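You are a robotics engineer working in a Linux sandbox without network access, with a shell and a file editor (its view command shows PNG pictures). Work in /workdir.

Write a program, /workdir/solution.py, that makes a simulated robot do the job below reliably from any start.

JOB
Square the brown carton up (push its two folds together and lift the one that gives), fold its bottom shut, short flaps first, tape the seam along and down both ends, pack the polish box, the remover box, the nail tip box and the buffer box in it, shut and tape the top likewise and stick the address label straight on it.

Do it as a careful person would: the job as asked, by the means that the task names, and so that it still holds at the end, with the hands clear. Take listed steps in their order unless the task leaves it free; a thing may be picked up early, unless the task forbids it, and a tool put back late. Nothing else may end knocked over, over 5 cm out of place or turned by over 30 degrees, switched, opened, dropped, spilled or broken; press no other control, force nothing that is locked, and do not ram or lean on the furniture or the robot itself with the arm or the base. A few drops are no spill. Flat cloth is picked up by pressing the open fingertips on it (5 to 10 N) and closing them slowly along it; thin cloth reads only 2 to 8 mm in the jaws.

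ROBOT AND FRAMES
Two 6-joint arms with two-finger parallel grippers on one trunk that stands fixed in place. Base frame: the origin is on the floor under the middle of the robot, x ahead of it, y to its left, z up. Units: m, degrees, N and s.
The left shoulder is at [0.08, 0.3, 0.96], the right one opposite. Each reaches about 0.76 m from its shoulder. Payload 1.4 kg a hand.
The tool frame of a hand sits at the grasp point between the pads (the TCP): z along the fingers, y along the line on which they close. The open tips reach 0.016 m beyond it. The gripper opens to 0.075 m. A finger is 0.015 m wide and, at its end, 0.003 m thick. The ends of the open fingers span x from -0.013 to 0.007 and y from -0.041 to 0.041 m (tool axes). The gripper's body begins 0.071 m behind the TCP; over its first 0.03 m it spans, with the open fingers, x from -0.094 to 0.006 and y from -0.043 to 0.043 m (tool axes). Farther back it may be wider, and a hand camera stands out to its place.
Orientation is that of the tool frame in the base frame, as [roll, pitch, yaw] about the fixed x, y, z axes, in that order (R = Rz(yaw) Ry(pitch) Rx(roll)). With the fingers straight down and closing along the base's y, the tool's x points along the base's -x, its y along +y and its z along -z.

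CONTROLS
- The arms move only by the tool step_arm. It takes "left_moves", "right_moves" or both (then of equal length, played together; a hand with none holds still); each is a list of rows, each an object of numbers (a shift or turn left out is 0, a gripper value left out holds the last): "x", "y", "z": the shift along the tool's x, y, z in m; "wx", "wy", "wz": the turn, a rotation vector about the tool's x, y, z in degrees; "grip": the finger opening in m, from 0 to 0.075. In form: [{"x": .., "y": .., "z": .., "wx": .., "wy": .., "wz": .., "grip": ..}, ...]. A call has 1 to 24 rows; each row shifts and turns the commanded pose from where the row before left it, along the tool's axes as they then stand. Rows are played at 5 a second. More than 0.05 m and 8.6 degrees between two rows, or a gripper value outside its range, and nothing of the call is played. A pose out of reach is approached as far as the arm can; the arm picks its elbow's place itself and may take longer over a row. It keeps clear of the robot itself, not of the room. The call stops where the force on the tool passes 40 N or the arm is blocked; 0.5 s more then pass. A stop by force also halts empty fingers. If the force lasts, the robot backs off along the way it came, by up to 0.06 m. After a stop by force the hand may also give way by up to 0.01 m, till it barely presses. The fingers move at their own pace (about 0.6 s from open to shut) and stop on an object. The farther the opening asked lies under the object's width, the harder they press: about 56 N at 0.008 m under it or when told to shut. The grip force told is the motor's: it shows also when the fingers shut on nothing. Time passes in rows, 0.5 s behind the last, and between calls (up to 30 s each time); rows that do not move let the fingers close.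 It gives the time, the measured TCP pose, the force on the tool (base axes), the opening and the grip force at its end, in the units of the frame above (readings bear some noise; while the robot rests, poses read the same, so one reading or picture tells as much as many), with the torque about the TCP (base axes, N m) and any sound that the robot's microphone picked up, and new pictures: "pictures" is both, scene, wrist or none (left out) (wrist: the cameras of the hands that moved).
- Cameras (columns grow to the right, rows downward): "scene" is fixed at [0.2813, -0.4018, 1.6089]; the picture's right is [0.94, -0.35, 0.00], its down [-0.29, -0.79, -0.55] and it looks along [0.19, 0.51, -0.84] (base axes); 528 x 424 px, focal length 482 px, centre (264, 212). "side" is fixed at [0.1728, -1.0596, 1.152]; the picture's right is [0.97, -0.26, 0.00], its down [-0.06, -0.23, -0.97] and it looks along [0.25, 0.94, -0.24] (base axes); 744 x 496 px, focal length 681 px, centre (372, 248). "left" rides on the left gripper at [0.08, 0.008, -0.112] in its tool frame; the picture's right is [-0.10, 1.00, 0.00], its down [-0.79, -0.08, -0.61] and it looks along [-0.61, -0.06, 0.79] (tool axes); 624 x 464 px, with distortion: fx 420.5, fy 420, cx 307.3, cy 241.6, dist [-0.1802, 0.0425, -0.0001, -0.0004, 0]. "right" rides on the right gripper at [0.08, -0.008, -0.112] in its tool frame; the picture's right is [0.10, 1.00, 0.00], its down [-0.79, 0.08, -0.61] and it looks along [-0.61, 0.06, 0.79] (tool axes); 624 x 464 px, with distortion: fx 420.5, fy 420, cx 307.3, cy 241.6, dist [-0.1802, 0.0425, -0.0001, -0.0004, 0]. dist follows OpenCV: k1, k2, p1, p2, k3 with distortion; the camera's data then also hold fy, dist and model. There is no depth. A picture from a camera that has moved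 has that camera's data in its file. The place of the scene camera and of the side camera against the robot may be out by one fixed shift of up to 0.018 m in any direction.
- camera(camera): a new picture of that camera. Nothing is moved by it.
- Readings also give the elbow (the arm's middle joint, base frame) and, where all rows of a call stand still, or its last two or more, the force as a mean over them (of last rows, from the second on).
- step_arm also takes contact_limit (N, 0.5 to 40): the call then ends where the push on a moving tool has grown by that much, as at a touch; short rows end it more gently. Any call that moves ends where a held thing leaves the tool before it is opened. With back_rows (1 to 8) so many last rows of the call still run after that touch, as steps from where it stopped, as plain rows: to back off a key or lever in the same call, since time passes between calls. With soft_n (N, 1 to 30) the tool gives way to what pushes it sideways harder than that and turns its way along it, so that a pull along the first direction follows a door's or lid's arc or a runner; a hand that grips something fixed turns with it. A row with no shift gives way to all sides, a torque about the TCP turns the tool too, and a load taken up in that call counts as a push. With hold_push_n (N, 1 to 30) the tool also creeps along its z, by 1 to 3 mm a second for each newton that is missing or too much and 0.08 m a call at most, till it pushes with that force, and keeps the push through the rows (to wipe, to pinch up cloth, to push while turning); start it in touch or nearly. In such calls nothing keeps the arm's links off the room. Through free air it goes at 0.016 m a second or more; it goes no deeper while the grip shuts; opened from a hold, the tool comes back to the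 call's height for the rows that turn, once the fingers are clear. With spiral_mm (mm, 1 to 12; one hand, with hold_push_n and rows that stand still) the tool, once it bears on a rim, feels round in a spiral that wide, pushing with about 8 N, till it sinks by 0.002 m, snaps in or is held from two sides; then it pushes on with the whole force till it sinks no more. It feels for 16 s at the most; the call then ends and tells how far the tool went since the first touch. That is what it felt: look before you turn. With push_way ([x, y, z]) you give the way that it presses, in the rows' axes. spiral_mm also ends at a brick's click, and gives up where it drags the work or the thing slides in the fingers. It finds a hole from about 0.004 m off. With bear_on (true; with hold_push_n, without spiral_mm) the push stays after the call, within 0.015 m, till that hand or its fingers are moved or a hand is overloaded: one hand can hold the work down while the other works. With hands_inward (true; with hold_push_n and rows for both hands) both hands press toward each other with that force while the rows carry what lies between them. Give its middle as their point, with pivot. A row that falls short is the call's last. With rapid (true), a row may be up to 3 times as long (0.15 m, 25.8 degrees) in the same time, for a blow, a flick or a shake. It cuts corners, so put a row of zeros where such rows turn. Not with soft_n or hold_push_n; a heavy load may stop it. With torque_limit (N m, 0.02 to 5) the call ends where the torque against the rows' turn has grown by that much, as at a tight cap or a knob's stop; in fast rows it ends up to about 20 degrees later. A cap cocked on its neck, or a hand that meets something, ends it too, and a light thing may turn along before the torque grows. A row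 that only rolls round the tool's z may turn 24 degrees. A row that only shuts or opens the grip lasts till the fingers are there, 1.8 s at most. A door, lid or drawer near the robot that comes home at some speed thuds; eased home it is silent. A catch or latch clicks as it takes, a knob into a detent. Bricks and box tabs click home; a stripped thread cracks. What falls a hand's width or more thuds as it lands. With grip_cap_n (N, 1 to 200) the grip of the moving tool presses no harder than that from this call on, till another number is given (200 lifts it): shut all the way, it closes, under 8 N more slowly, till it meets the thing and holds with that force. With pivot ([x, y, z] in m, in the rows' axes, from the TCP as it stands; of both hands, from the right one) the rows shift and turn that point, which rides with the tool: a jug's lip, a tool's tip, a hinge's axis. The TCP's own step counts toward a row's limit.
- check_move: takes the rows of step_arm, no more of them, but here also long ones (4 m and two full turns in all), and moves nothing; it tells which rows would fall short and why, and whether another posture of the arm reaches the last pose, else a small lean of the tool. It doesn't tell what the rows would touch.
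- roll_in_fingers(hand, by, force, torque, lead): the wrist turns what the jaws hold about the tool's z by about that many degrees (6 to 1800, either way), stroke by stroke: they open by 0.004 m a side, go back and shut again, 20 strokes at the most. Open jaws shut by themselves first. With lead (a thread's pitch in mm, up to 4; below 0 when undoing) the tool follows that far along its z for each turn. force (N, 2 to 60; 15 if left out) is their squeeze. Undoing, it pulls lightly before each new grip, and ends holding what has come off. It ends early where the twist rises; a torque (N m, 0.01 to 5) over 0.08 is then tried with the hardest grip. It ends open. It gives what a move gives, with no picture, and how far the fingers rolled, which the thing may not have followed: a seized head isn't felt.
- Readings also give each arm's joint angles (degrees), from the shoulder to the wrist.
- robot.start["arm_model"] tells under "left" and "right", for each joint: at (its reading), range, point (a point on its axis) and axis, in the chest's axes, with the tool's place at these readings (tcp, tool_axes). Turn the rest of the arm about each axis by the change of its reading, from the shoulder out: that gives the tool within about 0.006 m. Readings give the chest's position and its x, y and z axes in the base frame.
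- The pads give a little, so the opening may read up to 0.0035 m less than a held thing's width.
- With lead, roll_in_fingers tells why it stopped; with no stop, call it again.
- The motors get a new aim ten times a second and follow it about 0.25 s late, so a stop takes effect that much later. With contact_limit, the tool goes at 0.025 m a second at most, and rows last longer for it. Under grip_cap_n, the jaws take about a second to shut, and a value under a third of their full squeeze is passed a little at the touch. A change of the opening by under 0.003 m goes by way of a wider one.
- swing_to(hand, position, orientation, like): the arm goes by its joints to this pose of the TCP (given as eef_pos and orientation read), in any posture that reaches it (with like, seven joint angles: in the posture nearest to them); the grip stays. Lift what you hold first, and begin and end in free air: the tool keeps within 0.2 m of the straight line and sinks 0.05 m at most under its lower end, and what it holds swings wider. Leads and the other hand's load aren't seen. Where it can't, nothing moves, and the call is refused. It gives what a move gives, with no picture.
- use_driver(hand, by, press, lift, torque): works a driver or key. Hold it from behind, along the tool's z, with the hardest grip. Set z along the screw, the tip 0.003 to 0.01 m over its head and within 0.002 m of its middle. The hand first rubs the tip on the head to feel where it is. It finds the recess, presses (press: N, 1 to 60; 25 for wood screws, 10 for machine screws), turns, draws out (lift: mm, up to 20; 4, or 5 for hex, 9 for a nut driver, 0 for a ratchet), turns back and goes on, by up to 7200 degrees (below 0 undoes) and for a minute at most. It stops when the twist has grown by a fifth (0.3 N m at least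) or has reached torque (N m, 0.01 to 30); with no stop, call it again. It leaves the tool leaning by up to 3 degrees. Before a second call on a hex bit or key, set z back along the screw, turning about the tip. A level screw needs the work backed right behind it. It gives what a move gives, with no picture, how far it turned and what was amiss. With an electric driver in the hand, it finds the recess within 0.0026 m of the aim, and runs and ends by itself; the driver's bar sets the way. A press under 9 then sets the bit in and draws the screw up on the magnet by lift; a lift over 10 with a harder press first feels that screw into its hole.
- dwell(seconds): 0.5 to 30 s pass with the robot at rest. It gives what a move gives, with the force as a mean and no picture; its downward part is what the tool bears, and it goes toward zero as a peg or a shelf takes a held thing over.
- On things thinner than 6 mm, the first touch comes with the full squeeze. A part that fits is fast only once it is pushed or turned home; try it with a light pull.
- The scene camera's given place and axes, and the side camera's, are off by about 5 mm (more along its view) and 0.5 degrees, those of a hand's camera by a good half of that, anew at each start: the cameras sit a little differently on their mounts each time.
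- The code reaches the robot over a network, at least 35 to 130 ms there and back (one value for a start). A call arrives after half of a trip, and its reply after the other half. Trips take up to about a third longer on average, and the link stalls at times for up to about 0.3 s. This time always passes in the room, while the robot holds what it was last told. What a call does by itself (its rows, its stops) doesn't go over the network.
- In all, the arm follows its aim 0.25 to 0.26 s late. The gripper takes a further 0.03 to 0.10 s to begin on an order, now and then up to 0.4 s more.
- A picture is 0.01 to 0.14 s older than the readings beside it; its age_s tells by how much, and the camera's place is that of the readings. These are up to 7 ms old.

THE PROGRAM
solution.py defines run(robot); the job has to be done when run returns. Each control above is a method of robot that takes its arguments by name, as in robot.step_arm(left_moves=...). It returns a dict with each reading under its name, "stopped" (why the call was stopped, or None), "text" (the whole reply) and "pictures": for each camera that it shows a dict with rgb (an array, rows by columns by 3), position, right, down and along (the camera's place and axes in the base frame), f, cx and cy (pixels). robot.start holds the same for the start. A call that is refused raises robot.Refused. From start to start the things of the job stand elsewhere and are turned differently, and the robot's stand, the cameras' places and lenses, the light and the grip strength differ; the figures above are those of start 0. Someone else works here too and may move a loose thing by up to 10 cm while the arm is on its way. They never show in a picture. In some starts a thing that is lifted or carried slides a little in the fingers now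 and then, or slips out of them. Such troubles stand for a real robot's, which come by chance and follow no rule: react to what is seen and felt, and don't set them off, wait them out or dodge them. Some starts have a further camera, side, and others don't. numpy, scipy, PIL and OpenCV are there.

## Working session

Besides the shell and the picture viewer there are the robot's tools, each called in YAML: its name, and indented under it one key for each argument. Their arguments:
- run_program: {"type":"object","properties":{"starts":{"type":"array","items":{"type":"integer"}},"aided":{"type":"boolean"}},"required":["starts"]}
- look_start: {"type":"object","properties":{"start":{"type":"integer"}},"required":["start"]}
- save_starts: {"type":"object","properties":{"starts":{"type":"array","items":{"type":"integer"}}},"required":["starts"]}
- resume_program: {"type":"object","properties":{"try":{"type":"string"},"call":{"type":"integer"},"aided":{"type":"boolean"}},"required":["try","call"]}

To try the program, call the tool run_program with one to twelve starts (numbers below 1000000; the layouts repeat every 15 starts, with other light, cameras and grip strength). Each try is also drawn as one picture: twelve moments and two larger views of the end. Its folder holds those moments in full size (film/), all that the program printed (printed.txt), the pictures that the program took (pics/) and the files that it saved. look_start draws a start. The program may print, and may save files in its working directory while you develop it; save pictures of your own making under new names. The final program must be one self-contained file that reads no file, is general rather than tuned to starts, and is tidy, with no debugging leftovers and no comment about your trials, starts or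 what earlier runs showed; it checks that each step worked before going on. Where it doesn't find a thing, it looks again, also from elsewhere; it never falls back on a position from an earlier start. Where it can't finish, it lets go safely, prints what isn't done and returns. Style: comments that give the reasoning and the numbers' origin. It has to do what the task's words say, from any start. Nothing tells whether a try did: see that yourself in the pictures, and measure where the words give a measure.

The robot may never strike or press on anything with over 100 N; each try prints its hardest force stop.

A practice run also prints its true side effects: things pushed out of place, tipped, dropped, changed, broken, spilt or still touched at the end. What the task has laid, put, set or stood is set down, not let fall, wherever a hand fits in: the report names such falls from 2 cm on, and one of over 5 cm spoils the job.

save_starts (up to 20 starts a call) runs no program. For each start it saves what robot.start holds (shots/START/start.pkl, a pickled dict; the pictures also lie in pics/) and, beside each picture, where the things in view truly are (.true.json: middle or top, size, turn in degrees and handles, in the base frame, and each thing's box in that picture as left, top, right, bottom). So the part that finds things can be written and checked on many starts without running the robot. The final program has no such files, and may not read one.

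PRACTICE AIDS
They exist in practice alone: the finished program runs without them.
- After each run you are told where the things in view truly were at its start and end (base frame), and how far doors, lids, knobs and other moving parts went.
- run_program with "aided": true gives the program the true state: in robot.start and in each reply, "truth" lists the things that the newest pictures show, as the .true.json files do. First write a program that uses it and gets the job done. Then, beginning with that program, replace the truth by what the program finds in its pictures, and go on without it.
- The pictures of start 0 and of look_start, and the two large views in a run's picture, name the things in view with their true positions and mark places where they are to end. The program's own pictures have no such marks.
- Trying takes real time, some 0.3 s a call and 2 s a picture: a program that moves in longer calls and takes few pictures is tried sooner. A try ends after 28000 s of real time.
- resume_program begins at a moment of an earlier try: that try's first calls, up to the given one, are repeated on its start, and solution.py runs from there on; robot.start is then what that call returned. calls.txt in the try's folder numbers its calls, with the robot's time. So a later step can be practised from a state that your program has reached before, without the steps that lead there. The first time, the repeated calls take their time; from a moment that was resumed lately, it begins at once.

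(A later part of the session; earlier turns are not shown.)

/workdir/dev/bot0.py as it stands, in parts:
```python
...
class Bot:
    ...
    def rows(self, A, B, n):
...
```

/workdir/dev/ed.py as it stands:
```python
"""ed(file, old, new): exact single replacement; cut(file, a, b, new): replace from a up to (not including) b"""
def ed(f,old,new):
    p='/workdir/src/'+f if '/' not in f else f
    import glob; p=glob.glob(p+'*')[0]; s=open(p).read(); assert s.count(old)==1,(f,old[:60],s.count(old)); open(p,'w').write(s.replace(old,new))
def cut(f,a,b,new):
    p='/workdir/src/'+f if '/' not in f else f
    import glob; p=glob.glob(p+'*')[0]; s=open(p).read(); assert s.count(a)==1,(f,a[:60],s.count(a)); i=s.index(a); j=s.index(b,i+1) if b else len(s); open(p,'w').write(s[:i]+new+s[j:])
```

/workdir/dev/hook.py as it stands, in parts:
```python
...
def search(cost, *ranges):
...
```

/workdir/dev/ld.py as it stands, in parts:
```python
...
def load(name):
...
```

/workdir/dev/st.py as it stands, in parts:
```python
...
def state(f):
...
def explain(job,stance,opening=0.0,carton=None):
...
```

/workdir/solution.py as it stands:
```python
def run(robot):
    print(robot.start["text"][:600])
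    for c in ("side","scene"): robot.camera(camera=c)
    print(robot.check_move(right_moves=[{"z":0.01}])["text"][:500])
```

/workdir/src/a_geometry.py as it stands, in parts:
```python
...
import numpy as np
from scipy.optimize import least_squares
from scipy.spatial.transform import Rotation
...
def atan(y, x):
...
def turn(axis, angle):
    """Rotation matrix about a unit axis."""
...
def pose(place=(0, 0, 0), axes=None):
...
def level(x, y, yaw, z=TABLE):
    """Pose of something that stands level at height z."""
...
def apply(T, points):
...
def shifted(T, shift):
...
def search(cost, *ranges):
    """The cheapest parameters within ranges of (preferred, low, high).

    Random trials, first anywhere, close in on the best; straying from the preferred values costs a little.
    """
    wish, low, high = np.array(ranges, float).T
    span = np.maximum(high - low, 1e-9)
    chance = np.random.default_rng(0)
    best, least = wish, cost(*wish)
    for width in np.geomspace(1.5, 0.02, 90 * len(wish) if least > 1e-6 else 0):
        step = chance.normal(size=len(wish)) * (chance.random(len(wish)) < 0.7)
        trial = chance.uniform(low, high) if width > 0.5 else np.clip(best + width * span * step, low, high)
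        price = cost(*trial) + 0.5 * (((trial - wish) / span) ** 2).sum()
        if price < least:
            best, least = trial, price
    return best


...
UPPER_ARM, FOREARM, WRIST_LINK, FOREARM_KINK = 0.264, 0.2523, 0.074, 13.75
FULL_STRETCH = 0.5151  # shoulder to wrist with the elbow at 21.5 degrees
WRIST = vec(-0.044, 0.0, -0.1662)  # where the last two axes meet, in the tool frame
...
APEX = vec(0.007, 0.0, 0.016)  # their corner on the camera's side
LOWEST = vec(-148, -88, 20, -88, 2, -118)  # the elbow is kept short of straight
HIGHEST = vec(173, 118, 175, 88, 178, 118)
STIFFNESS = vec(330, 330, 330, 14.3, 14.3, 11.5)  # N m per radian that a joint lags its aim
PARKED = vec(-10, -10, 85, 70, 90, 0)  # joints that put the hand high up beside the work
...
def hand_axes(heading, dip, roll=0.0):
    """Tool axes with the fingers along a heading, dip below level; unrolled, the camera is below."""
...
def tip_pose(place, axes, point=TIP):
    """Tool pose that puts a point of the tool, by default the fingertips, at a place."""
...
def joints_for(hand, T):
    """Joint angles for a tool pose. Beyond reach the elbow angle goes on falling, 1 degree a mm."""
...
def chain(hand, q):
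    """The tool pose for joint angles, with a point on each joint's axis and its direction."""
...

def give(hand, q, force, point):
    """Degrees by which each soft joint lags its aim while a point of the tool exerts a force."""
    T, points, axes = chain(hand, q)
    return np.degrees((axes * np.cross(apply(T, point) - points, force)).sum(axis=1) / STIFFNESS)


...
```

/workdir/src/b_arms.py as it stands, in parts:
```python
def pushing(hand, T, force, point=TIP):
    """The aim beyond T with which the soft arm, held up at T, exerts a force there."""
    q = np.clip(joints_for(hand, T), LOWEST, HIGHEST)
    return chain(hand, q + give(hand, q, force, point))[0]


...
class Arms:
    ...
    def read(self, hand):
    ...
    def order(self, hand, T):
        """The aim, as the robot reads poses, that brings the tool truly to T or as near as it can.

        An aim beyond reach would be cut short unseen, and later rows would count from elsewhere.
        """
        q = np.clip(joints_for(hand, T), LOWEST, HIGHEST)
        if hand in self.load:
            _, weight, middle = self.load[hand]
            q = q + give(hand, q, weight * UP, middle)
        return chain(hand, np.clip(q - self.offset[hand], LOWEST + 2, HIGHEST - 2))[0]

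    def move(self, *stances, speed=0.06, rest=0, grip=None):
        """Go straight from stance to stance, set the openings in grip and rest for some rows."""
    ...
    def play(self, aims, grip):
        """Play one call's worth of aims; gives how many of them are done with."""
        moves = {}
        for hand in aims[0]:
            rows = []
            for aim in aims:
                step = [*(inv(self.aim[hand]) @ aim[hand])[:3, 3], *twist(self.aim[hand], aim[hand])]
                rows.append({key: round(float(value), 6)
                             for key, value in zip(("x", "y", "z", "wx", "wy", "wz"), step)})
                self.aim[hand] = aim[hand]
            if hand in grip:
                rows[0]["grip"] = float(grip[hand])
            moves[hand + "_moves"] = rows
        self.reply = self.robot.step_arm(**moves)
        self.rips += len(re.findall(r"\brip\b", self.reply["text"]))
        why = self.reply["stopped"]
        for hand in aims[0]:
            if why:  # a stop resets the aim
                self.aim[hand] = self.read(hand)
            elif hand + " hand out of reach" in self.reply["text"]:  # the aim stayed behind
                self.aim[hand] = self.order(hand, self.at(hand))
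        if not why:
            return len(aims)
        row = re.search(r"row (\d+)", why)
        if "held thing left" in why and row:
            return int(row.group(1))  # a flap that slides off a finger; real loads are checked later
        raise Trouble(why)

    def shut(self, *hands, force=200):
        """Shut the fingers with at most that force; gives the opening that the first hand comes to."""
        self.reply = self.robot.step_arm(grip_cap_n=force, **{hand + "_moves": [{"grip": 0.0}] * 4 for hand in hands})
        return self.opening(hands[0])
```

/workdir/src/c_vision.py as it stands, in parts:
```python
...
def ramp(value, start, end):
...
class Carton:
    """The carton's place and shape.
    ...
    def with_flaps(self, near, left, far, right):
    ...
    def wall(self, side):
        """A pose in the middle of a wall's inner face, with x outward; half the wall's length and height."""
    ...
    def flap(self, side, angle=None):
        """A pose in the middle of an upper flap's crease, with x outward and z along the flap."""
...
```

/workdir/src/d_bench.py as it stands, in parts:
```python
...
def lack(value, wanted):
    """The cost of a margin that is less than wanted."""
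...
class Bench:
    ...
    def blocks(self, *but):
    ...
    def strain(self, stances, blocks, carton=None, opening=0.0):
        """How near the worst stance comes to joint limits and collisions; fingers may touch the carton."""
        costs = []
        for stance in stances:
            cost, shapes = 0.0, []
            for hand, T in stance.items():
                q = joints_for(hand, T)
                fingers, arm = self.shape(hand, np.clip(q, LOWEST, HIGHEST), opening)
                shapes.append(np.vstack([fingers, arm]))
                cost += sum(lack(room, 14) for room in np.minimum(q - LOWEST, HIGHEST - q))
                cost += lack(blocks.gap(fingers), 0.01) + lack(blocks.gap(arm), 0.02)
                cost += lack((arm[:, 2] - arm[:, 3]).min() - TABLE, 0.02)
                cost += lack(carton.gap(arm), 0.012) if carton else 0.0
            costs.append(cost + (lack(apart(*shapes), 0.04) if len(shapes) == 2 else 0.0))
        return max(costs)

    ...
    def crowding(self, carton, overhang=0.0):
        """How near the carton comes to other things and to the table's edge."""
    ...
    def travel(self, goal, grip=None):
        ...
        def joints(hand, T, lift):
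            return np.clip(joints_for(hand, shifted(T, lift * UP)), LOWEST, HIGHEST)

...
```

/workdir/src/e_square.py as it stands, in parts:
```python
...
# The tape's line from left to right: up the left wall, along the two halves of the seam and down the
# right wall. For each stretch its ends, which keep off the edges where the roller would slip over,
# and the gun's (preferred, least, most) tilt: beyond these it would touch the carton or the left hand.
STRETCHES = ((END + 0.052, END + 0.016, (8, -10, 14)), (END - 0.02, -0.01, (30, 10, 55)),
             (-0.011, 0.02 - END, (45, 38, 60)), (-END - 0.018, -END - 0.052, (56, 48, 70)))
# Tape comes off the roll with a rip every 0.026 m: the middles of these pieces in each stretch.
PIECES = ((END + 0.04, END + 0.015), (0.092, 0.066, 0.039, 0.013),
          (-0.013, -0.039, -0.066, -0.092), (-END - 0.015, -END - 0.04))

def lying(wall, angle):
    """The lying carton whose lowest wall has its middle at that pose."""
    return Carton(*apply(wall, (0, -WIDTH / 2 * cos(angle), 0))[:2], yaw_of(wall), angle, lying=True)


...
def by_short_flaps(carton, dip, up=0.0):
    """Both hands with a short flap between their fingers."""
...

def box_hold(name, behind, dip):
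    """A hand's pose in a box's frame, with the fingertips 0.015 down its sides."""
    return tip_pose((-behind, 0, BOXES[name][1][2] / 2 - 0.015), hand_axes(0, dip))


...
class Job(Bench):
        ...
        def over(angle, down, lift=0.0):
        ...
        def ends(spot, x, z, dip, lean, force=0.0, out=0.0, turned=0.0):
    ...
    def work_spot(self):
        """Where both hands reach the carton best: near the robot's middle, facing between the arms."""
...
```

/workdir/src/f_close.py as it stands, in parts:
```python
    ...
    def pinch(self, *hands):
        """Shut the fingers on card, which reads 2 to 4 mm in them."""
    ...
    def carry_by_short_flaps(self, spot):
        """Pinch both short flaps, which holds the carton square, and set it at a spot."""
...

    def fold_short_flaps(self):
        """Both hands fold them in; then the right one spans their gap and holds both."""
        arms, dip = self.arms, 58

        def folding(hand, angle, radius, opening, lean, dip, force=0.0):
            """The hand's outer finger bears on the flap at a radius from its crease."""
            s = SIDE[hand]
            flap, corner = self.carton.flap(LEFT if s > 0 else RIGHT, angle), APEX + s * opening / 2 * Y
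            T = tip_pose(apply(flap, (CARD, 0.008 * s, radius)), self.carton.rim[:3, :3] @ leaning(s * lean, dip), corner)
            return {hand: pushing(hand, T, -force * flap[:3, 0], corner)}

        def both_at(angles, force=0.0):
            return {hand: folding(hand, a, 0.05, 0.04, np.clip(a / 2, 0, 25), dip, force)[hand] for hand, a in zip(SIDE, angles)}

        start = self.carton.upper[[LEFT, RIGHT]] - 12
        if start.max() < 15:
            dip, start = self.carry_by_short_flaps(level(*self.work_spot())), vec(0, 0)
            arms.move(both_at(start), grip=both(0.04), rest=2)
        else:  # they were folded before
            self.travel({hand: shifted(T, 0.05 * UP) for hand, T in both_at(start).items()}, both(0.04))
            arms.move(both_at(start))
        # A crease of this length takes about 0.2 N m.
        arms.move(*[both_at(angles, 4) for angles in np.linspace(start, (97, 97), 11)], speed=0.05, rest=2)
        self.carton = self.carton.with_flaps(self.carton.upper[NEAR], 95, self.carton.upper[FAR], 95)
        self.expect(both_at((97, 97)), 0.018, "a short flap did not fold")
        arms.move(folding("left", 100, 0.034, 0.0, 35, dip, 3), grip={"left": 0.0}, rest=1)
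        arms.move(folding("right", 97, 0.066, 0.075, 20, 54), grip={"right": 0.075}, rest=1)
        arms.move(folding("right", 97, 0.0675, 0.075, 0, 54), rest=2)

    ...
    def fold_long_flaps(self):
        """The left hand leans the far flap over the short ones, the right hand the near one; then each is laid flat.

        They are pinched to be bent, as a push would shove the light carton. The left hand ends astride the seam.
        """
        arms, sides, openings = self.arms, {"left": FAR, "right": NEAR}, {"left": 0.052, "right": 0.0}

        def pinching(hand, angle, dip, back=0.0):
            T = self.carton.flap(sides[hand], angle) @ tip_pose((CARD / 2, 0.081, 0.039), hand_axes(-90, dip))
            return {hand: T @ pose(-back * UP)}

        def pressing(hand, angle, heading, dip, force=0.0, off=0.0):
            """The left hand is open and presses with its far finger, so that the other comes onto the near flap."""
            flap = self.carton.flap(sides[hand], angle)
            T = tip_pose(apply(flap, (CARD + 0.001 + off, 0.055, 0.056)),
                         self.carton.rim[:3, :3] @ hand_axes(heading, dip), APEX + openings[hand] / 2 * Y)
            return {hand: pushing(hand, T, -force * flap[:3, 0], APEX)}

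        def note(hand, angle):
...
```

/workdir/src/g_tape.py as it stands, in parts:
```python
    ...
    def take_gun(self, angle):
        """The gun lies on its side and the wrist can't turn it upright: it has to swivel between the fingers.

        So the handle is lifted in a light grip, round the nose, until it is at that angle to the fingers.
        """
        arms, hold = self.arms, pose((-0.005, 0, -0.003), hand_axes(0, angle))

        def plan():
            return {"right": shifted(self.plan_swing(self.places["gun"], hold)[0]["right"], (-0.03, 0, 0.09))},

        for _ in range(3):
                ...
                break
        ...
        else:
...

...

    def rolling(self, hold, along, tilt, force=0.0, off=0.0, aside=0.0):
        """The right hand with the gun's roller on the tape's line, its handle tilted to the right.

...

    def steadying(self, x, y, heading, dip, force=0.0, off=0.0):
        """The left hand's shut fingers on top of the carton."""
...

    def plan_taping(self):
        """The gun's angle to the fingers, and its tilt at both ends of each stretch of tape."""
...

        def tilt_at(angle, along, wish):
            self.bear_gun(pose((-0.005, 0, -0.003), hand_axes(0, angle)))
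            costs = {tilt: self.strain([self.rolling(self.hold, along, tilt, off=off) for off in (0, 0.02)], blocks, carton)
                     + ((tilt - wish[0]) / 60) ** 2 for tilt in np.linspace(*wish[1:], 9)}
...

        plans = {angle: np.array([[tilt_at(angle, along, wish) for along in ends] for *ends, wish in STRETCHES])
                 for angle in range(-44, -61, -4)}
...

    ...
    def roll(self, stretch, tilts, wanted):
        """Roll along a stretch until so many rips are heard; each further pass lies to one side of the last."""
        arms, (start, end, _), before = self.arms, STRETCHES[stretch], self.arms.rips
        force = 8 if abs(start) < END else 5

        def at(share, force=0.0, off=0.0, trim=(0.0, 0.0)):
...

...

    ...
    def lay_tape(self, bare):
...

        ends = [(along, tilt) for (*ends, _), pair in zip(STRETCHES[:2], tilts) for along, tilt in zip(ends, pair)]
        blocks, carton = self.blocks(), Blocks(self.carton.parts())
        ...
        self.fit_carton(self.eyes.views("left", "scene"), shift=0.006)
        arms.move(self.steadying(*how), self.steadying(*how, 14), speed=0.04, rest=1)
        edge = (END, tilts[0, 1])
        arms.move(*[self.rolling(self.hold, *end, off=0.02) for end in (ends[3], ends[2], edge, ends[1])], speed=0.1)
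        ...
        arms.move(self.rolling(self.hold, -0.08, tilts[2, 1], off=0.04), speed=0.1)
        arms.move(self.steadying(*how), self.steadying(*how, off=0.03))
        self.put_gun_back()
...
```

View /workdir/v/a.png

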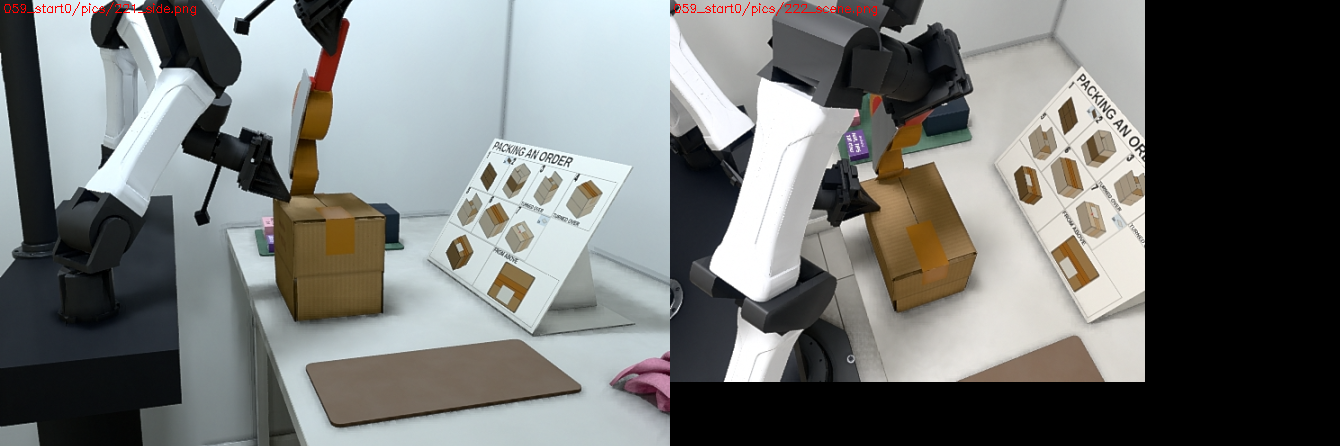

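```bash
cd /workdir && python3 - <<'E'
exec(open('dev/ed.py').read())
ed('a_','FULL_STRETCH = 0.5151  # shoulder to wrist with the elbow at 21.5 degrees','FULL_STRETCH = 0.5111  # shoulder to wrist with the elbow at 30 degrees')
ed('a_','LOWEST = vec(-148, -88, 20, -88, 2, -118)  # the elbow is kept short of straight','LOWEST = vec(-148, -88, 30, -88, 2, -118)  # the elbow is kept 5 mm short of straight, where it would snap over')
E
cat > dev/x3.py <<'E'
exec(open('/workdir/dev/st.py').read())
import copy
J=state('runs/054_start0/state_fold_short_flaps.txt'); J.arms.rips=0
J.things.pop('leaflet')
def room(h,T):
    q=joints_for(h,T); r=np.minimum(q-LOWEST,HIGHEST-q); return r.min(), r.argmin()
for legs in (0,90):
  for x in (.36,.43,.48):
    for y in (0,-.05,-.1,-.15):
      b=sum(atan(y - s[1], x - s[0]) for s in SHOULDER.values())/2
      for yaw in (b,b-10):
        c=J.carton=Carton(x,y,yaw,90,90,90,90,90,*[legs]*4)
        out=[]
        for h,side in (('left',FAR),('right',NEAR)):
            out.append(max((min(room(h,c.flap(side,a)@tip_pose((0,.081,.039),hand_axes(-90,d)))[0] for a in (0,40,74)),d) for d in range(-12,31,6)))
        sf=min(room(h,T)[0] for h,T in by_short_flaps(c.with_flaps(0,0,0,0),58).items())
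        ang,tl=J.plan_taping(); hold=pose((-0.005, 0, -0.003), hand_axes(0, ang))
        tr=[min(room('right',J.rolling(hold,al,t,off=o)['right'])[0] for al,t in zip(s[:2],p) for o in (0,.02)) for s,p in zip(STRETCHES,tl)]
        print(legs,x,y,'%.0f'%yaw,'short %.0f'%sf,'long',' '.join('%.0f(%d)'%o for o in out),'tape',ang,np.int32(tr))
E
python3 dev/x3.py; python3 - <<'E'
import json,glob
for s in range(15):
    t={x['name']:x for f in glob.glob(f'/workdir/shots/{s}/pics/*.true.json') for x in (lambda d: d if isinstance(d,list) else d.get('things',d))(json.load(open(f)))}
    g=t.get('red tape gun'); c=t['brown carton']; b=t.get('green work board')
    print(s,'carton',c['centre'][:2],c['yaw'],'gun',g and (g['handles'][0][:2],g['yaw']),'board',b and (b['centre'][:2],b['yaw']))
E
```

```text
0 0.36 0 0 short 44 long 9(30) 3(12) tape -60 [16 52 47 27]
0 0.36 0 -10 short 38 long 20(24) 6(12) tape -60 [ 0 44 37 18]
0 0.36 -0.05 -5 short 43 long 13(30) 1(6) tape -60 [19 49 45 23]
0 0.36 -0.05 -15 short 38 long 22(24) 7(24) tape -60 [ 9 43 34 21]
0 0.36 -0.1 -10 short 41 long 18(30) -15(6) tape -60 [20 46 39 18]
0 0.36 -0.1 -20 short 38 long 19(24) 4(18) tape -60 [14 41 32 16]
0 0.36 -0.15 -15 short 38 long 24(30) -17(12) tape -56 [17 40 31 16]
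0 0.36 -0.15 -25 short 38 long 5(6) -0(6) tape -60 [14 39 30 14]
0 0.43 0 0 short 45 long 19(30) 4(0) tape -60 [ 0 54 55 36]
0 0.43 0 -10 short 40 long 5(24) 9(6) tape -56 [ 0 47 51 26]
0 0.43 -0.05 -5 short 42 long 22(30) 1(0) tape -60 [18 56 51 33]
0 0.43 -0.05 -15 short 42 long -14(18) 6(6) tape -60 [ 0 51 46 23]
0 0.43 -0.1 -9 short 39 long 19(18) -23(6) tape -60 [20 54 49 28]
0 0.43 -0.1 -19 short 40 long -43(12) 3(6) tape -60 [11 51 46 24]
0 0.43 -0.15 -14 short 27 long 10(12) -26(6) tape -60 [21 53 44 24]
0 0.43 -0.15 -24 short 21 long -79(6) 0(12) tape -60 [16 49 45 25]
0 0.48 0 0 short 43 long 21(24) 3(0) tape -60 [ 0 45 61 42]
0 0.48 0 -10 short 39 long -41(24) 11(0) tape -52 [ 0 32 61 37]
0 0.48 -0.05 -5 short 39 long 12(12) 1(0) tape -60 [ 0 52 58 38]
0 0.48 -0.05 -15 short 38 long -64(18) 7(0) tape -52 [ 0 41 58 36]
0 0.48 -0.1 -9 short 27 long 7(6) -2(0) tape -60 [17 57 54 34]
0 0.48 -0.1 -19 short 21 long -94(18) 5(0) tape -60 [ 0 54 50 28]
0 0.48 -0.15 -14 short -1 long 5(0) -35(6) tape -60 [18 57 49 30]
0 0.48 -0.15 -24 short -10 long -129(18) 3(0) tape -60 [ 8 54 49 29]
90 0.36 0 0 short 54 long -13(6) 3(12) tape -56 [16 50 33 19]
90 0.36 0 -10 short 54 long 9(12) 9(30) tape -52 [18 52 31 14]
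90 0.36 -0.05 -5 short 46 long -7(12) 1(6) tape -48 [20 52 37 22]
90 0.36 -0.05 -15 short 47 long 10(12) 8(30) tape -48 [16 48 32 19]
90 0.36 -0.1 -10 short 40 long 1(12) -4(6) tape -44 [21 45 35 21]
90 0.36 -0.1 -20 short 40 long 13(18) 8(24) tape -52 [17 46 29 18]
90 0.36 -0.15 -15 short 36 long 9(12) -8(18) tape -44 [24 42 30 20]
90 0.36 -0.15 -25 short 36 long 10(12) 6(18) tape -44 [14 40 27 15]
90 0.43 0 0 short 60 long 3(12) -0(6) tape -56 [15 58 42 30]
90 0.43 0 -10 short 56 long 15(24) 6(24) tape -60 [14 53 31 14]
90 0.43 -0.05 -5 short 58 long 8(12) 0(6) tape -56 [19 54 39 29]
90 0.43 -0.05 -15 short 58 long 4(18) 5(24) tape -52 [18 55 35 17]
90 0.43 -0.1 -9 short 53 long 14(18) -14(6) tape -48 [18 56 42 24]
90 0.43 -0.1 -19 short 53 long -28(18) 5(18) tape -52 [19 52 34 19]
90 0.43 -0.15 -14 short 42 long 14(12) -18(6) tape -44 [23 49 37 22]
90 0.43 -0.15 -24 short 38 long -66(12) 4(12) tape -52 [19 50 33 23]
90 0.48 0 0 short 58 long 12(18) 3(0) tape -60 [21 63 48 36]
90 0.48 0 -10 short 54 long -22(30) 8(6) tape -60 [ 0 57 38 19]
90 0.48 -0.05 -5 short 54 long 17(18) -1(0) tape -56 [17 62 47 35]
90 0.48 -0.05 -15 short 52 long -47(24) 6(6) tape -60 [16 56 35 17]
90 0.48 -0.1 -9 short 43 long 12(12) -4(0) tape -56 [19 58 44 31]
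90 0.48 -0.1 -19 short 38 long -78(24) 5(18) tape -60 [17 52 33 16]
90 0.48 -0.15 -14 short 25 long 5(0) -27(6) tape -48 [14 57 43 25]
90 0.48 -0.15 -24 short 18 long -115(18) 2(12) tape -60 [17 49 33 17]
0 carton [0.474, 0.01] -90.0 gun None board ([0.524, 0.366], -95.0)
1 carton [0.499, -0.104] -88.0 gun None board ([0.503, 0.196], 178.0)
2 carton [0.525, -0.09] -90.0 gun None board ([0.577, 0.262], -178.0)
3 carton [0.328, -0.053] -78.0 gun None board ([0.443, 0.219], 85.0)
4 carton [0.455, -0.071] -72.0 gun None board ([0.558, 0.302], -77.0)
5 carton [0.482, -0.076] -98.0 gun None board ([0.493, 0.183], -91.0)
6 carton [0.379, -0.102] -99.0 gun None board None
7 carton [0.502, -0.121] -67.0 gun None board ([0.558, 0.232], 9.0)
8 carton [0.408, -0.027] -79.0 gun None board ([0.408, 0.286], 72.0)
9 carton [0.441, -0.099] -98.0 gun None board NoneTraceback (most recent call last):
  File "<stdin>", line 4, in <module>
KeyError: 'brown carton'
```

```bash
cd /workdir && for r in runs/05[0-3]*; do echo $r; tail -2 $r/printed.txt | cut -c1-150; done; for r in 052_start0 053_start0; do dev/lg.sh $r '== fold_long' 16 170 1; done; grep -n "def fold_long_flaps" -A45 runs/053_start0/solution.py | cut -c1-170 | sed -n '3,40p'
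```

```text
runs/050_start1
FAILED square_up Trouble('the carton does not stay open')
C[ 0.487 -0.154  0.746] y-0 p-0 r0 w2 bB0 fB0 lB0 rB-0 bT0 rT-0
runs/050_start3
FAILED stand_bottom_up Trouble('the carton does not look as it should')
C[ 0.338 -0.058  0.818] y6 p0 r0 w86 bB0 lB0 rB-0 bT0 lT0 rT-0
runs/050_start4
C[0.416 0.005 0.864] y-17 p90 r-0 w94 bB0 fB0 lB0 rB-0 lT0 rT-0
runs/051_start1
C[ 0.497 -0.145  0.864] y-14 p90 r0 w89 bB90 fB90 lB90 rB90 fT-1 lT0
runs/051_start3
FAILED stand_bottom_up Trouble('the carton does not look as it should')
C[ 0.343 -0.055  0.818] y7 p-0 r0 w85 bB0 lB0 rB-0 bT0 lT0 rT-0
runs/052_start0
FAILED fold_long_flaps Trouble('a flap is not between the fingers')
C[ 0.439 -0.054  0.864] y-4 p90 r0 w89 bB0 fB-2 lB-18 rB36 fT1 lT-0
runs/052_start3
FAILED fold_long_flaps Trouble('stopped in row 6 (left hand): the arm was blocked; the commanded pose is now the measured o
C[ 0.462 -0.042  0.905] y-16 p83 r32 w90 bB6 fB6 lB65 rB65 fT7 rT1
runs/053_start0
FAILED shut_flaps Trouble('the flaps do not fold shut')
C[0.271 0.182 0.862] y93 p91 r-16 w87 bB17 fB-0 lB73 rB88 fT1 lT1
== fold_long_flaps (call 88)
#91 fold_long_flaps:1310 L[.512 .08 .952] w44 
#92 pinch:1238 L[.513 .08 .953] 
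Traceback (most recent call last):
<run_path>.Trouble: a flap is not between the fingers
1296-
1297-        One hand always steadies the light carton while the other pushes. The left one ends astride the seam.
1298-        """
1299-        arms, carton = self.arms, self.carton
1300-        near, _, far, _ = carton.upper
1301-
1302-        def pinching(angle, dip, back=0.0, force=0.0):
1303-            T = carton.flap(FAR, angle) @ tip_pose((CARD / 2, 0.08, 0.044), hand_axes(-90, dip)) @ pose(-back * UP)
1304-            return {"left": pushing("left", T, -force * carton.rim[:3, 0])}
1305-
1306-        def pressing(hand, angle, heading, dip, force=0.0, off=0.0):
1307-            flap = carton.flap(FAR if hand == "left" else NEAR, angle)
1308-            T = tip_pose(apply(flap, (CARD + 0.001 + off, 0.055, 0.058)), carton.rim[:3, :3] @ hand_axes(heading, dip), APEX)
1309-            return {hand: pushing(hand, T, -force * flap[:3, 0], APEX)}
1310-
1311-        def lay_flat(hand, start, how, steady):
1312-            self.travel(pressing(hand, start, *how, off=0.02), {hand: 0.0})
1313-            arms.move(steady(90), rest=1)
1314-            arms.move(*[pressing(hand, a, *how, 6) | steady(a) for a in np.linspace(start, 90, 10)],
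1315-                      pressing(hand, 90, *how, 12), speed=0.05, rest=2)
1316-            self.expect(pressing(hand, 90, *how), 0.025, "a long flap did not fold")
1317-            if apply(inv(carton.rim) @ arms.at(hand), APEX)[2] > 0.014:
1318-                raise Trouble("a long flap does not lie flat")
1319-
1320-        spanning = {"right": arms.at("right")}
1321-        dip, = self.choose(lambda dip: [spanning | pinching(a, dip) for a in (far, 50)] + [pinching(76, dip)],
1322-                           (25, 5, 50), opening=0.04)
1323-        self.travel(pinching(far, dip, back=0.05), {"left": 0.045})
1324-        arms.move(pinching(far, dip))
1325-        self.pinch("left")
1326-        arms.move(*[pinching(a, dip) for a in np.linspace(far, 50, 6)], rest=2)
1327-        self.carton = carton.with_flaps(near, 90, 50, 90)
1328-
1329-        # Only at 76 degrees does it hold them so low that the near flap can't wedge on their edges.
1330-        right = self.choose(lambda *how: [pinching(76, dip) | pressing("right", a, *how) for a in (near, 90)],
1331-                            (75, 55, 100), (48, 35, 65))
1332-        lay_flat("right", near, right, lambda a: pinching(76, dip, force=4.5 * cos(a)))
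1333-        arms.move(pinching(60, dip), pinching(45, dip))
```

```bash
cd /workdir && dev/lg.sh 053_start0 'fold_long_flaps' 9 170 1; echo; dev/lg.sh 051_start1 'fold_long_flaps' 14 170 1; echo; dev/lg.sh 052_start3 'fold_long_flaps' 9 170 1
```

```text
#92 fold_long_flaps:1324 L[.514 .079 .954] F[5 0 0] w45 | C[.433 .003 .864] y0 p90 w90 lB94 rB93 
#93 pinch:1237 L[.514 .08 .953] w3 | C[.432 .003 .864] y0 p90 w89 lB94 rB93 
#94 fold_long_flaps:1326 L[.48 .079 .94 ] w3 | C[.43 .003 .864] y1 p90 w89 bB48 lB94 rB93 
#97 lay_flat:1313 L[.47 .078 .929] e[3 -2 6] F[-1 3 8] w3 | C[.429 .002 .867] y-1 p87 w88 bB72 fB-7 lB88 rB89 
#98 lay_flat:1314 L[.483 .091 .923] e[13 11 0] F[5 -1 0] w3 R[.391 -.058 .911] e[-15 7 9] F[-6 1 4] | C[.455 .014 .864] y10 p90 w87 bB75 fB18 lB88 rB89 fT-3 
TROUBLE expect:1292 a long flap did not fold
#99 back_off:768 L[.485 .09 .93 ] e[3 -1 6] w15 R[.39 -.06 .912] | C[.467 .014 .864] y19 p90 w88 bB65 fB6 lB87 rB89 

== fold_long_flaps (call 138)
 search choose:716 90 30 cost 7.17 !!
#141 fold_long_flaps:1261 R[.546 -.231 .953] w44 
#142 pinch:1189 R[.541 -.229 .954] e[-4 -1 0] w2 | C[.483 -.139 .864] y-11 p90 w88 lB134 rB99 
#143 fold_long_flaps:1263 R[.515 -.222 .943] w3 | C[.484 -.138 .864] y-11 p90 w88 bB43 lB134 rB100 
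#146 lay_flat:1252 L[.475 -.085 .92 ] e[-3 -11 11] F[-2 1 6] R[.52 -.229 .942] e[4 -6 1] w2 | C[.495 -.145 .864] y-15 p90 w89 bB44 fB87 lB90 rB90 
#147 lay_flat:1252 L[.478 -.083 .916] e[3 -17 18] F[-2 0 10] R[.52 -.228 .942] e[4 -6 0] w2 | C[.494 -.144 .864] y-15 p90 w89 bB44 fB90 lB90 rB90 
#148 fold_long_flaps:1269 R[.514 -.227 .937] e[3 -6 1] w3 | C[.493 -.144 .864] y-15 p90 w89 bB54 fB90 lB90 rB90 
#149 fold_long_flaps:1270 R[.531 -.229 .951] e[3 -4 1] w3 | C[.494 -.143 .865] y-14 p90 w89 bB25 fB90 lB90 rB90 
#150 fold_long_flaps:1271 R[.53 -.227 .952] w30 | C[.494 -.144 .864] y-14 p90 w89 bB25 fB90 lB90 rB90 
#151 fold_long_flaps:1272 R[.509 -.268 .971] w30 
#153 lay_flat:1252 L[.477 -.083 .916] e[2 -17 17] F[0 0 11] R[.495 -.189 .92 ] e[6 4 8] F[2 0 7] | C[.492 -.144 .864] y-14 p90 w89 B90 
#154 lay_flat:1252 L[.477 -.083 .916] e[2 -17 17] F[-1 0 11] R[.494 -.19 .919] e[11 9 15] F[1 0 8] 
#155 fold_long_flaps:1280 L[.481 -.096 .911] e[6 -34 41] F[-3 2 24] w40 | C[.495 -.144 .864] y-14 p90 w89 B90 

== fold_long_flaps (call 108)
#111 fold_long_flaps:1310 L[.438 .028 .954] w44 
#112 pinch:1238 L[.44 .028 .954] w3 | C[.365 -.041 .864] y-5 p90 w87 lB93 rB93 
#113 fold_long_flaps:1312 L[.409 .03 .945] F[2 4 2] w3 | C[.365 -.042 .864] y-5 p90 w87 bB44 lB94 rB93 
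#116 lay_flat:1301 L[.422 .039 .944] e[13 7 3] F[4 1 0] w3 R[.308 -.097 .916] e[-20 5 3] F[-6 1 6] | C[.389 -.04 .864] y1 p90 w89 bB45 fB23 lB86 rB88 fT-6 
#117 lay_flat:1301 L[.422 .039 .944] e[13 7 3] F[4 1 0] w3 R[.306 -.104 .907] e[-16 5 3] F[-7 -1 6] | C[.389 -.04 .864] y1 p90 w89 bB45 fB22 lB86 rB88 fT-5 
#118 fold_long_flaps:1318 L[.419 .039 .947] e[15 7 11] F[5 4 13] w3 | C[.394 -.04 .867] y1 p87 w89 bB50 fB22 lB86 rB88 fT-15 
#119 fold_long_flaps:1319 L[.438 .033 .956] e[17 3 7] w3 | C[.393 -.042 .867] y0 p90 r2 w89 bB29 fB21 lB84 rB86 fT-3 
#120 fold_long_flaps:1320 L[.429 .031 .952] e[8 1 3] w30 | C[.403 -.043 .864] y6 p90 w89 bB25 fB12 lB82 rB85 
```

```bash
cd /workdir && python3 - <<'E'
exec(open('dev/ed.py').read())
ed('a_','''def give(hand, q, force, point):''','''def posture(hand, T):
    """The joint angles within range that come nearest to a pose: to its place first, then to its axes."""
    for _ in range(4):
        q = np.clip(joints_for(hand, T), LOWEST, HIGHEST)
        if np.all((LOWEST < q) & (q < HIGHEST)):
            break
        T = pose(T[:3, 3], chain(hand, q)[0][:3, :3])
    return q


def give(hand, q, force, point):''')
ed('b_','''    q = np.clip(joints_for(hand, T), LOWEST, HIGHEST)
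    return chain''','''    q = posture(hand, T)
    return chain''')
ed('b_','''        q = np.clip(joints_for(hand, T), LOWEST, HIGHEST)
        if hand''','''        q = posture(hand, T)
        if hand''')
ed('b_','return chain(hand, np.clip(q - self.offset[hand], LOWEST + 2, HIGHEST - 2))[0]','return chain(hand, posture(hand, chain(hand, q - self.offset[hand])[0]))[0]')
ed('b_','''                self.aim[hand] = self.order(hand, self.at(hand))
        if not why:''','''                self.aim[hand] = self.order(hand, self.at(hand))
            if self.reply[hand + "_joint angles"][3] < FOREARM_KINK:
                self.unlock_elbow(hand)
        if not why:''')
ed('b_','''    def shut(self''','''    def unlock_elbow(self, hand):
        """An elbow that has passed through straight does not come back by rows."""
        q = posture(hand, self.read(hand))
        T = chain(hand, q)[0]
        self.reply = self.robot.swing_to(
            hand=hand, position=T[:3, 3].tolist(), like=np.insert(q, 2, 0).tolist(),
            orientation=Rotation.from_matrix(T[:3, :3]).as_euler("xyz", degrees=True).tolist())
        self.aim[hand] = T

    def shut(self''')
ed('d_','return np.clip(joints_for(hand, shifted(T, lift * UP)), LOWEST, HIGHEST)','return posture(hand, shifted(T, lift * UP))')

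ed('e_','''def box_hold(''','''def by_long_flap(carton, hand, angle, dip, back=0.0):
    """A hand with the end of its long flap between the fingers, which lie in the flap's plane."""
    T = carton.flap(LONG_FLAP[hand], angle) @ tip_pose((CARD / 2, 0.081, 0.039), hand_axes(-90, dip))
    return {hand: T @ pose(-back * UP)}


def rolling(carton, hold, along, tilt, force=0.0, off=0.0, aside=0.0):
    """The right hand with the gun's roller on the tape's line, its handle tilted to the right.

    along counts from the middle of the seam to the left, and on down the end walls.
    """
    rim, s = carton.rim, math.copysign(1, along)
    outward = turn(X, -s * 90 * ramp(abs(along), END - 0.001, END + 0.001)) @ UP
    place = vec(aside, s * min(abs(along), END), CARD - max(0.0, abs(along) - END))
    axes = np.column_stack([(0, sin(tilt), -cos(tilt)), (0, cos(tilt), sin(tilt)), X])
    T = rim @ tip_pose(place + (ROLLER_RADIUS + off) * outward, axes, ROLLER) @ hold
    return {"right": pushing("right", T, -force * rim[:3, :3] @ outward, apply(inv(hold), ROLLER))}


def gun_hold(angle):
    """The hand's pose in the gun's frame, with the fingers at an angle to its handle."""
    return pose((-0.005, 0, -0.003), hand_axes(0, angle))


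def box_hold(''')
ed('e_','''

def lying(''','''LONG_FLAP = {"left": FAR, "right": NEAR}  # which hand folds which


def lying(''')
cut('g_','    def rolling(self','    def steadying','''    def rolling(self, *where, **how):
        return rolling(self.carton, self.hold, *where, **how)

''')
p='src/g_tape.py'; s=open(p).read().replace('self.rolling(self.hold, ','self.rolling(').replace('pose((-0.005, 0, -0.003), hand_axes(0, angle))','gun_hold(angle)'); open(p,'w').write(s)
cut('g_','''        edge = (END, tilts[0, 1])''','''        arms.move(self.steadying(*how), self.steadying(*how, off=0.03))''','''        over = [(-0.08, tilts[2, 1]), ends[3], ends[2], (END, tilts[0, 1]), ends[1]]
        arms.move(*[self.rolling(*end, off=0.025) for end in over[:3]], speed=0.1)
        if bare[1]:
            self.roll(1, tilts[1], bare[1])
        if bare[0]:  # last, since this push may shift the carton
            arms.move(*[self.rolling(*end, off=0.02) for end in over[2:]], speed=0.1)
            self.roll(0, tilts[0], bare[0])
            arms.move(*[self.rolling(*end, off=0.02) for end in over[:1:-1]], speed=0.1)
        arms.move(self.rolling(*over[1], off=0.025), self.rolling(*over[0], off=0.04), speed=0.1)
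''')
ed('g_','force = 8 if abs(start) < END else 5','force = (4, 8, 8, 5.5)[stretch]  # more would shove the carton from under the left hand')
ed('g_','self.steadying(*how, 14)','self.steadying(*how, 17)')
ed('f_','''        arms, sides, openings = self.arms, {"left": FAR, "right": NEAR}, {"left": 0.052, "right": 0.0}

        def pinching(hand, angle, dip, back=0.0):
            T = self.carton.flap(sides[hand], angle) @ tip_pose((CARD / 2, 0.081, 0.039), hand_axes(-90, dip))
            return {hand: T @ pose(-back * UP)}
''','''        arms, sides, openings = self.arms, LONG_FLAP, {"left": 0.052, "right": 0.0}

        def pinching(*how):
            return by_long_flap(self.carton, *how)
''')
ed('f_','''    def fold_short_flaps(self):''','''    def shutting_spot(self):
        """Where the wrists can best turn to the long flaps and the gun still reaches the left wall."""
        blocks, (x, y, yaw) = self.blocks(), self.work_spot()

        def cost(x, y, yaw, *dips):
            carton = self.carton.at(level(x, y, yaw))
            groups = [[by_long_flap(carton, hand, angle, dip) for angle in (0, 74)] for hand, dip in zip(SIDE, dips)]
            groups += [[by_short_flaps(carton, 55)], [rolling(carton, gun_hold(-56), END + 0.016, 12, off=0.02)]]
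            return self.crowding(carton) + sum(self.strain(stances, blocks) for stances in groups)

        return level(*search(cost, (x, x - 0.04, x + 0.05), (min(y, -0.04), y - 0.12, y + 0.04),
                             (yaw - 7, yaw - 22, yaw + 8), (18, -5, 30), (8, -12, 30))[:3])

    def fold_short_flaps(self):''')
ed('f_','self.carry_by_short_flaps(level(*self.work_spot()))','self.carry_by_short_flaps(self.shutting_spot())')
E
python3 -c "
import pickle;m=pickle.load(open('shots/0/start.pkl','rb'))['arm_model']['right'];print([j['range'] for j in m['joints']] if 'joints' in m else str(m)[:600])"
cat > dev/x3.py <<'E'
exec(open('/workdir/dev/st.py').read())
fs={f.split('_start')[1].split('/')[0]:f for f in sorted(glob.glob('runs/*/state_survey.txt'))}
for n,f in fs.items():
  J=state(f); J.arms.rips=0; J.arms.load={}
  for legs in (0,90):
    J.carton=Carton(.4,0,0,90,0,0,0,0,*[legs]*4); t=time.time()
    sp=J.shutting_spot(); c=J.carton=J.carton.at(sp); out=[]
    for h in SIDE:
        cost,d=min((J.strain([by_long_flap(c,h,a,d) for a in (0,40,74)],J.blocks()),d) for d in range(-12,31,3))
        out.append('%.1f(%d) %s'%(cost,d,' | '.join(explain(J,by_long_flap(c,h,a,d)) for a in (0,74))))
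    print(n,legs,'edge %.2f'%J.edge,c.values[:3],'crowd %.1f'%J.crowding(c),out,explain(J,rolling(c, gun_hold(-56), END + 0.016, 12, off=0.02)),'%.1fs'%(time.time()-t))
E
python3 dev/x3.py
```

```text
{'at': [47.2, 23.29, 0.0, 80.11, 76.44, 89.82, 47.07], 'range': [[-148.0, 173.0], [-88.0, 118.0], [0.0, 0.0], [2.0, 175.0], [-88.0, 88.0], [2.0, 178.0], [-118.0, 118.0]], 'point': [[0.06, -0.3, -0.0409], [0.0736, -0.2853, 0.0], [0.0736, -0.2853, 0.0], [0.1445, -0.2087, 0.2425], [0.3159, -0.0237, 0.2441], [0.3429, 0.0055, 0.1702], [0.316, -0.0234, 0.1348]], 'axis': [[0.0, 0.0, 1.0], [-0.7337, 0.6795, 0.0], [0.0, 0.0, 0.0], [-0.7337, 0.6795, 0.0], [-0.7337, 0.6795, 0.0], [-0.6795, -0.7337, -0.0028], [-0.0003, 0.0042, -1.0]], 'slides': [False, False, False, False, False, False, False], 'tcp': [0.
1 0 edge 0.35 [  0.455  -0.112 -11.818] crowd 1.4 ['0.5(9) l q4=11 | ', '4.5(0) r q4=0 | r q3=-81; r q4=0'] r q2=37 1.8s
1 90 edge 0.35 [  0.456  -0.1   -10.791] crowd 1.3 ['3.8(24) l q2=28 | l arm5-feeder -2', '6.7(3) r q4=4 | r q3=89; r q4=2']  1.7s
4 0 edge 0.31 [ 0.436  0.031 -4.273] crowd 0.0 ['0.0(21)  | ', '0.2(3)  | '] r q2=30 1.8s
4 90 edge 0.31 [  0.436  -0.038 -11.094] crowd 0.1 ['0.0(18)  | ', '1.4(18)  | r q4=6']  1.7s
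6 0 edge 0.24 [  0.379  -0.102 -17.781] crowd 0.1 ['0.0(18)  | ', '2.5(9)  | r q4=3']  1.7s
6 90 edge 0.24 [  0.384  -0.08  -20.296] crowd 0.0 ['0.0(21)  | ', '0.4(27)  | r q4=11']  1.7s
3 0 edge 0.13 [  0.358  -0.099 -18.459] crowd 0.0 ['0.0(21)  | ', '1.9(12)  | r q4=5'] r q3=78 1.7s
3 90 edge 0.13 [  0.334  -0.023 -14.396] crowd 0.0 ['1.8(18) l arm15-leaflet 8 | l q3=-85', '0.6(30) r arm14-stand 13 | r q4=10']  1.7s
0 0 edge 0.30 [ 0.423  0.04  -4.538] crowd 0.0 ['0.0(27)  | ', '0.1(3)  | '] r q2=30 1.8s
0 90 edge 0.30 [  0.426  -0.032 -11.819] crowd 0.0 ['0.0(18)  | ', '1.6(9)  | r q4=6']  1.7s
```

```bash
cd /workdir && python3 - <<'E'
exec(open('dev/ed.py').read())
cut('a_','LOWEST = vec(','STIFFNESS','''# The joints are kept just short of their stops, and the elbow 5 mm short of straight, where it would snap over.
LOWEST, HIGHEST = vec(-146, -86, 30, -86.5, 3.5, -116), vec(171, 116, 173, 86.5, 176.5, 116)
''')
ed('d_','''                cost += sum(lack(room, 14) for room in np.minimum(q - LOWEST, HIGHEST - q))''','''                # A wrist at its stop only tilts the hand a little, so it is allowed more.
                cost += sum(lack(room, 14) for room in np.minimum(q - LOWEST, HIGHEST - q) + (0, 0, -1, 4, 7, 4))''')
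E
python3 dev/x3.py | cut -c1-170; dev/build.py 'tape_seam;stand_upright;pack;shut_flaps' runs/058_start0/state_fold_long_flaps.txt
```

```text
1 0 edge 0.35 [  0.486  -0.106 -13.319] crowd 0.0 ['0.8(0) l q4=3 | l q4=4', '0.8(0) r q4=5 | r q3=-78; r q4=4'] r q2=30 1.8s
1 90 edge 0.35 [  0.464  -0.102 -10.024] crowd 0.4 ['4.2(21) l q2=30 | l arm5-feeder -4', '7.3(0) r q3=-96; r q4=0 | r q3=-91; r q4=0']  1.7s
4 0 edge 0.31 [ 0.439 -0.027 -9.398] crowd 0.0 ['0.0(12) l q4=12 | l q4=13', '0.0(3)  | r q4=9'] r q2=30 1.8s
4 90 edge 0.31 [  0.438  -0.034 -10.08 ] crowd 0.0 ['0.0(12) l q4=12 | ', '0.3(18)  | r q3=79; r q4=7']  1.7s
6 0 edge 0.24 [  0.382  -0.104 -17.232] crowd 0.0 ['0.0(12) l q4=13 | ', '0.7(9) r q4=13 | r q3=78; r q4=4']  1.8s
6 90 edge 0.24 [  0.388  -0.074 -14.365] crowd 0.0 ['0.0(12) l q4=13 | ', '0.2(18)  | r q3=78; r q4=8']  1.7s
3 0 edge 0.13 [  0.316  -0.074 -19.005] crowd 0.0 ['0.0(12) l q4=12 | ', '0.0(24)  | r q4=10'] r q3=77 1.8s
3 90 edge 0.13 [  0.362  -0.066 -11.135] crowd 0.0 ['1.6(21) l arm15-leaflet 7 | l q3=-87', '0.4(18) r q2=163 | r q3=82; r q4=10']  1.8s
0 0 edge 0.30 [ 0.415 -0.07  -6.063] crowd 0.0 ['0.0(6) l q4=11 | ', '2.5(0) r q3=-77; r q4=1 | r q3=-84; r q4=0']  1.7s
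0 90 edge 0.30 [  0.431  -0.042 -12.144] crowd 0.0 ['0.0(12) l q4=12 | l q4=13', '0.3(6)  | r q3=-79; r q4=7']  1.7s
resume at call 127
```

```bash
cd /workdir && python3 - <<'E'
exec(open('dev/ed.py').read())
cut('a_','''    Random trials, first anywhere''','''

# ----''','''    Straying from the preferred values costs a little. It goes downhill from them and from the best of some trials.
    """
    wish, low, high = np.array(ranges, float).T
    span = np.maximum(high - low, 1e-9)
    if cost(*wish) < 0.01:
        return wish

    def price(x):
        return cost(*np.clip(wish + x * span, low, high)) + 0.5 * x @ x

    trials = (np.random.default_rng(0).uniform(low, high, (25 * len(wish), len(wish))) - wish) / span
    simplex = 0.2 * np.eye(len(wish) + 1, len(wish), -1)
    best = min((minimize(price, x, method="Nelder-Mead", options={
        "initial_simplex": x - np.copysign(simplex, x), "maxfev": 45 * len(wish), "xatol": 0.02, "fatol": 0.01})
        for x in (0 * wish, min(trials, key=price))), key=lambda found: found.fun)
    return np.clip(wish + best.x * span, low, high)
''')
ed('a_','import least_squares','import least_squares, minimize')
ed('b_','''    q = posture(hand, T)
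    return chain(hand, q + give(hand, q, force, point))[0]''','''    q = posture(hand, T)
    return chain(hand, q + give(hand, q, force, point))[0] if np.any(force) else T''')
cut('e_','# right wall. For each stretch','# Tape comes','''# right wall. For each stretch its ends, which keep off the edges where the roller would slip over,
# and there the gun's (preferred, least, most) tilt: beyond these it would touch the carton or the left hand.
STRETCHES = ((END + 0.052, END + 0.016), (END - 0.02, -0.01), (-0.011, 0.02 - END), (-END - 0.018, -END - 0.054))
TILTS = (((8, -10, 14), (12, -10, 18)), ((35, 10, 55), (30, 10, 55)),
         ((45, 38, 60), (45, 38, 60)), ((56, 48, 70), (56, 48, 70)))
''')
ed('g_','''[[tilt_at(angle, along, wish) for along in ends] for *ends, wish in STRETCHES]''','''[[tilt_at(angle, *end) for end in zip(*stretch)] for stretch in zip(STRETCHES, TILTS)]''')
ed('g_','(start, end, _), before','(start, end), before')
ed('g_','''[(along, tilt) for (*ends, _), pair in zip(STRETCHES[:2], tilts) for along, tilt in zip(ends, pair)]''','''list(zip(np.ravel(STRETCHES[:2]), np.ravel(tilts[:2])))''')
ed('g_','(END, tilts[0, 1]), ends[1]]','(END, tilts[0, 1] + 10), ends[1]]')
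ed('f_','rolling(carton, gun_hold(-56), END + 0.016, 12, off=0.02)','rolling(carton, gun_hold(-58), END + 0.016, 17, off=0.015)')
E
sed -i 's/gun_hold(-56), END + 0.016, 12, off=0.02/gun_hold(-58), END + 0.016, 17, off=0.015/' dev/x3.py; python3 dev/x3.py | cut -c1-170; dev/build.py 'tape_seam;stand_upright;pack;shut_flaps' runs/058_start0/state_fold_long_flaps.txt
```

```text
1 0 edge 0.35 [ 0.444 -0.096 -9.237] crowd 2.7 ['0.0(9) l q4=12 | ', '2.1(0) r q4=0 | r q3=-82; r q4=0']  1.8s
1 90 edge 0.35 [ 0.444 -0.1   -9.975] crowd 2.6 ['3.1(30) l q2=38 | l arm5-feeder -0', '9.4(3) r q4=3 | r q3=100; r q4=3']  1.4s
4 0 edge 0.31 [ 0.436 -0.036 -8.423] crowd 0.0 ['0.0(12) l q4=12 | ', '0.3(3) r q4=13 | r q4=6']  1.1s
4 90 edge 0.31 [ 0.444  0.    -9.563] crowd 0.0 ['0.0(21)  | ', '0.1(9)  | r q4=8']  1.4s
6 0 edge 0.24 [  0.383  -0.067 -17.094] crowd 0.0 ['0.0(12) l q4=12 | l q4=13', '0.1(21)  | r q3=77; r q4=8']  1.2s
6 90 edge 0.24 [  0.4    -0.075 -16.498] crowd 0.0 ['0.0(12) l q4=12 | ', '0.1(21)  | r q3=77; r q4=9']  1.3s
3 0 edge 0.13 [  0.351  -0.042 -14.511] crowd 0.0 ['0.0(18)  | ', '0.1(24)  | r q4=8']  1.4s
3 90 edge 0.13 [  0.338  -0.019 -11.424] crowd 0.0 ['1.5(12) l q4=12; l arm15-leaflet 9 | l q3=-86; l q4=13', '0.2(30)  | r q4=12']  1.3s
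0 0 edge 0.30 [ 0.426 -0.037 -9.976] crowd 0.0 ['0.0(12) l q4=12 | ', '0.1(3)  | r q4=8']  1.0s
0 90 edge 0.30 [  0.433  -0.001 -10.698] crowd 0.0 ['0.0(18)  | ', '0.0(9)  | r q4=9']  1.2s
resume at call 127
```

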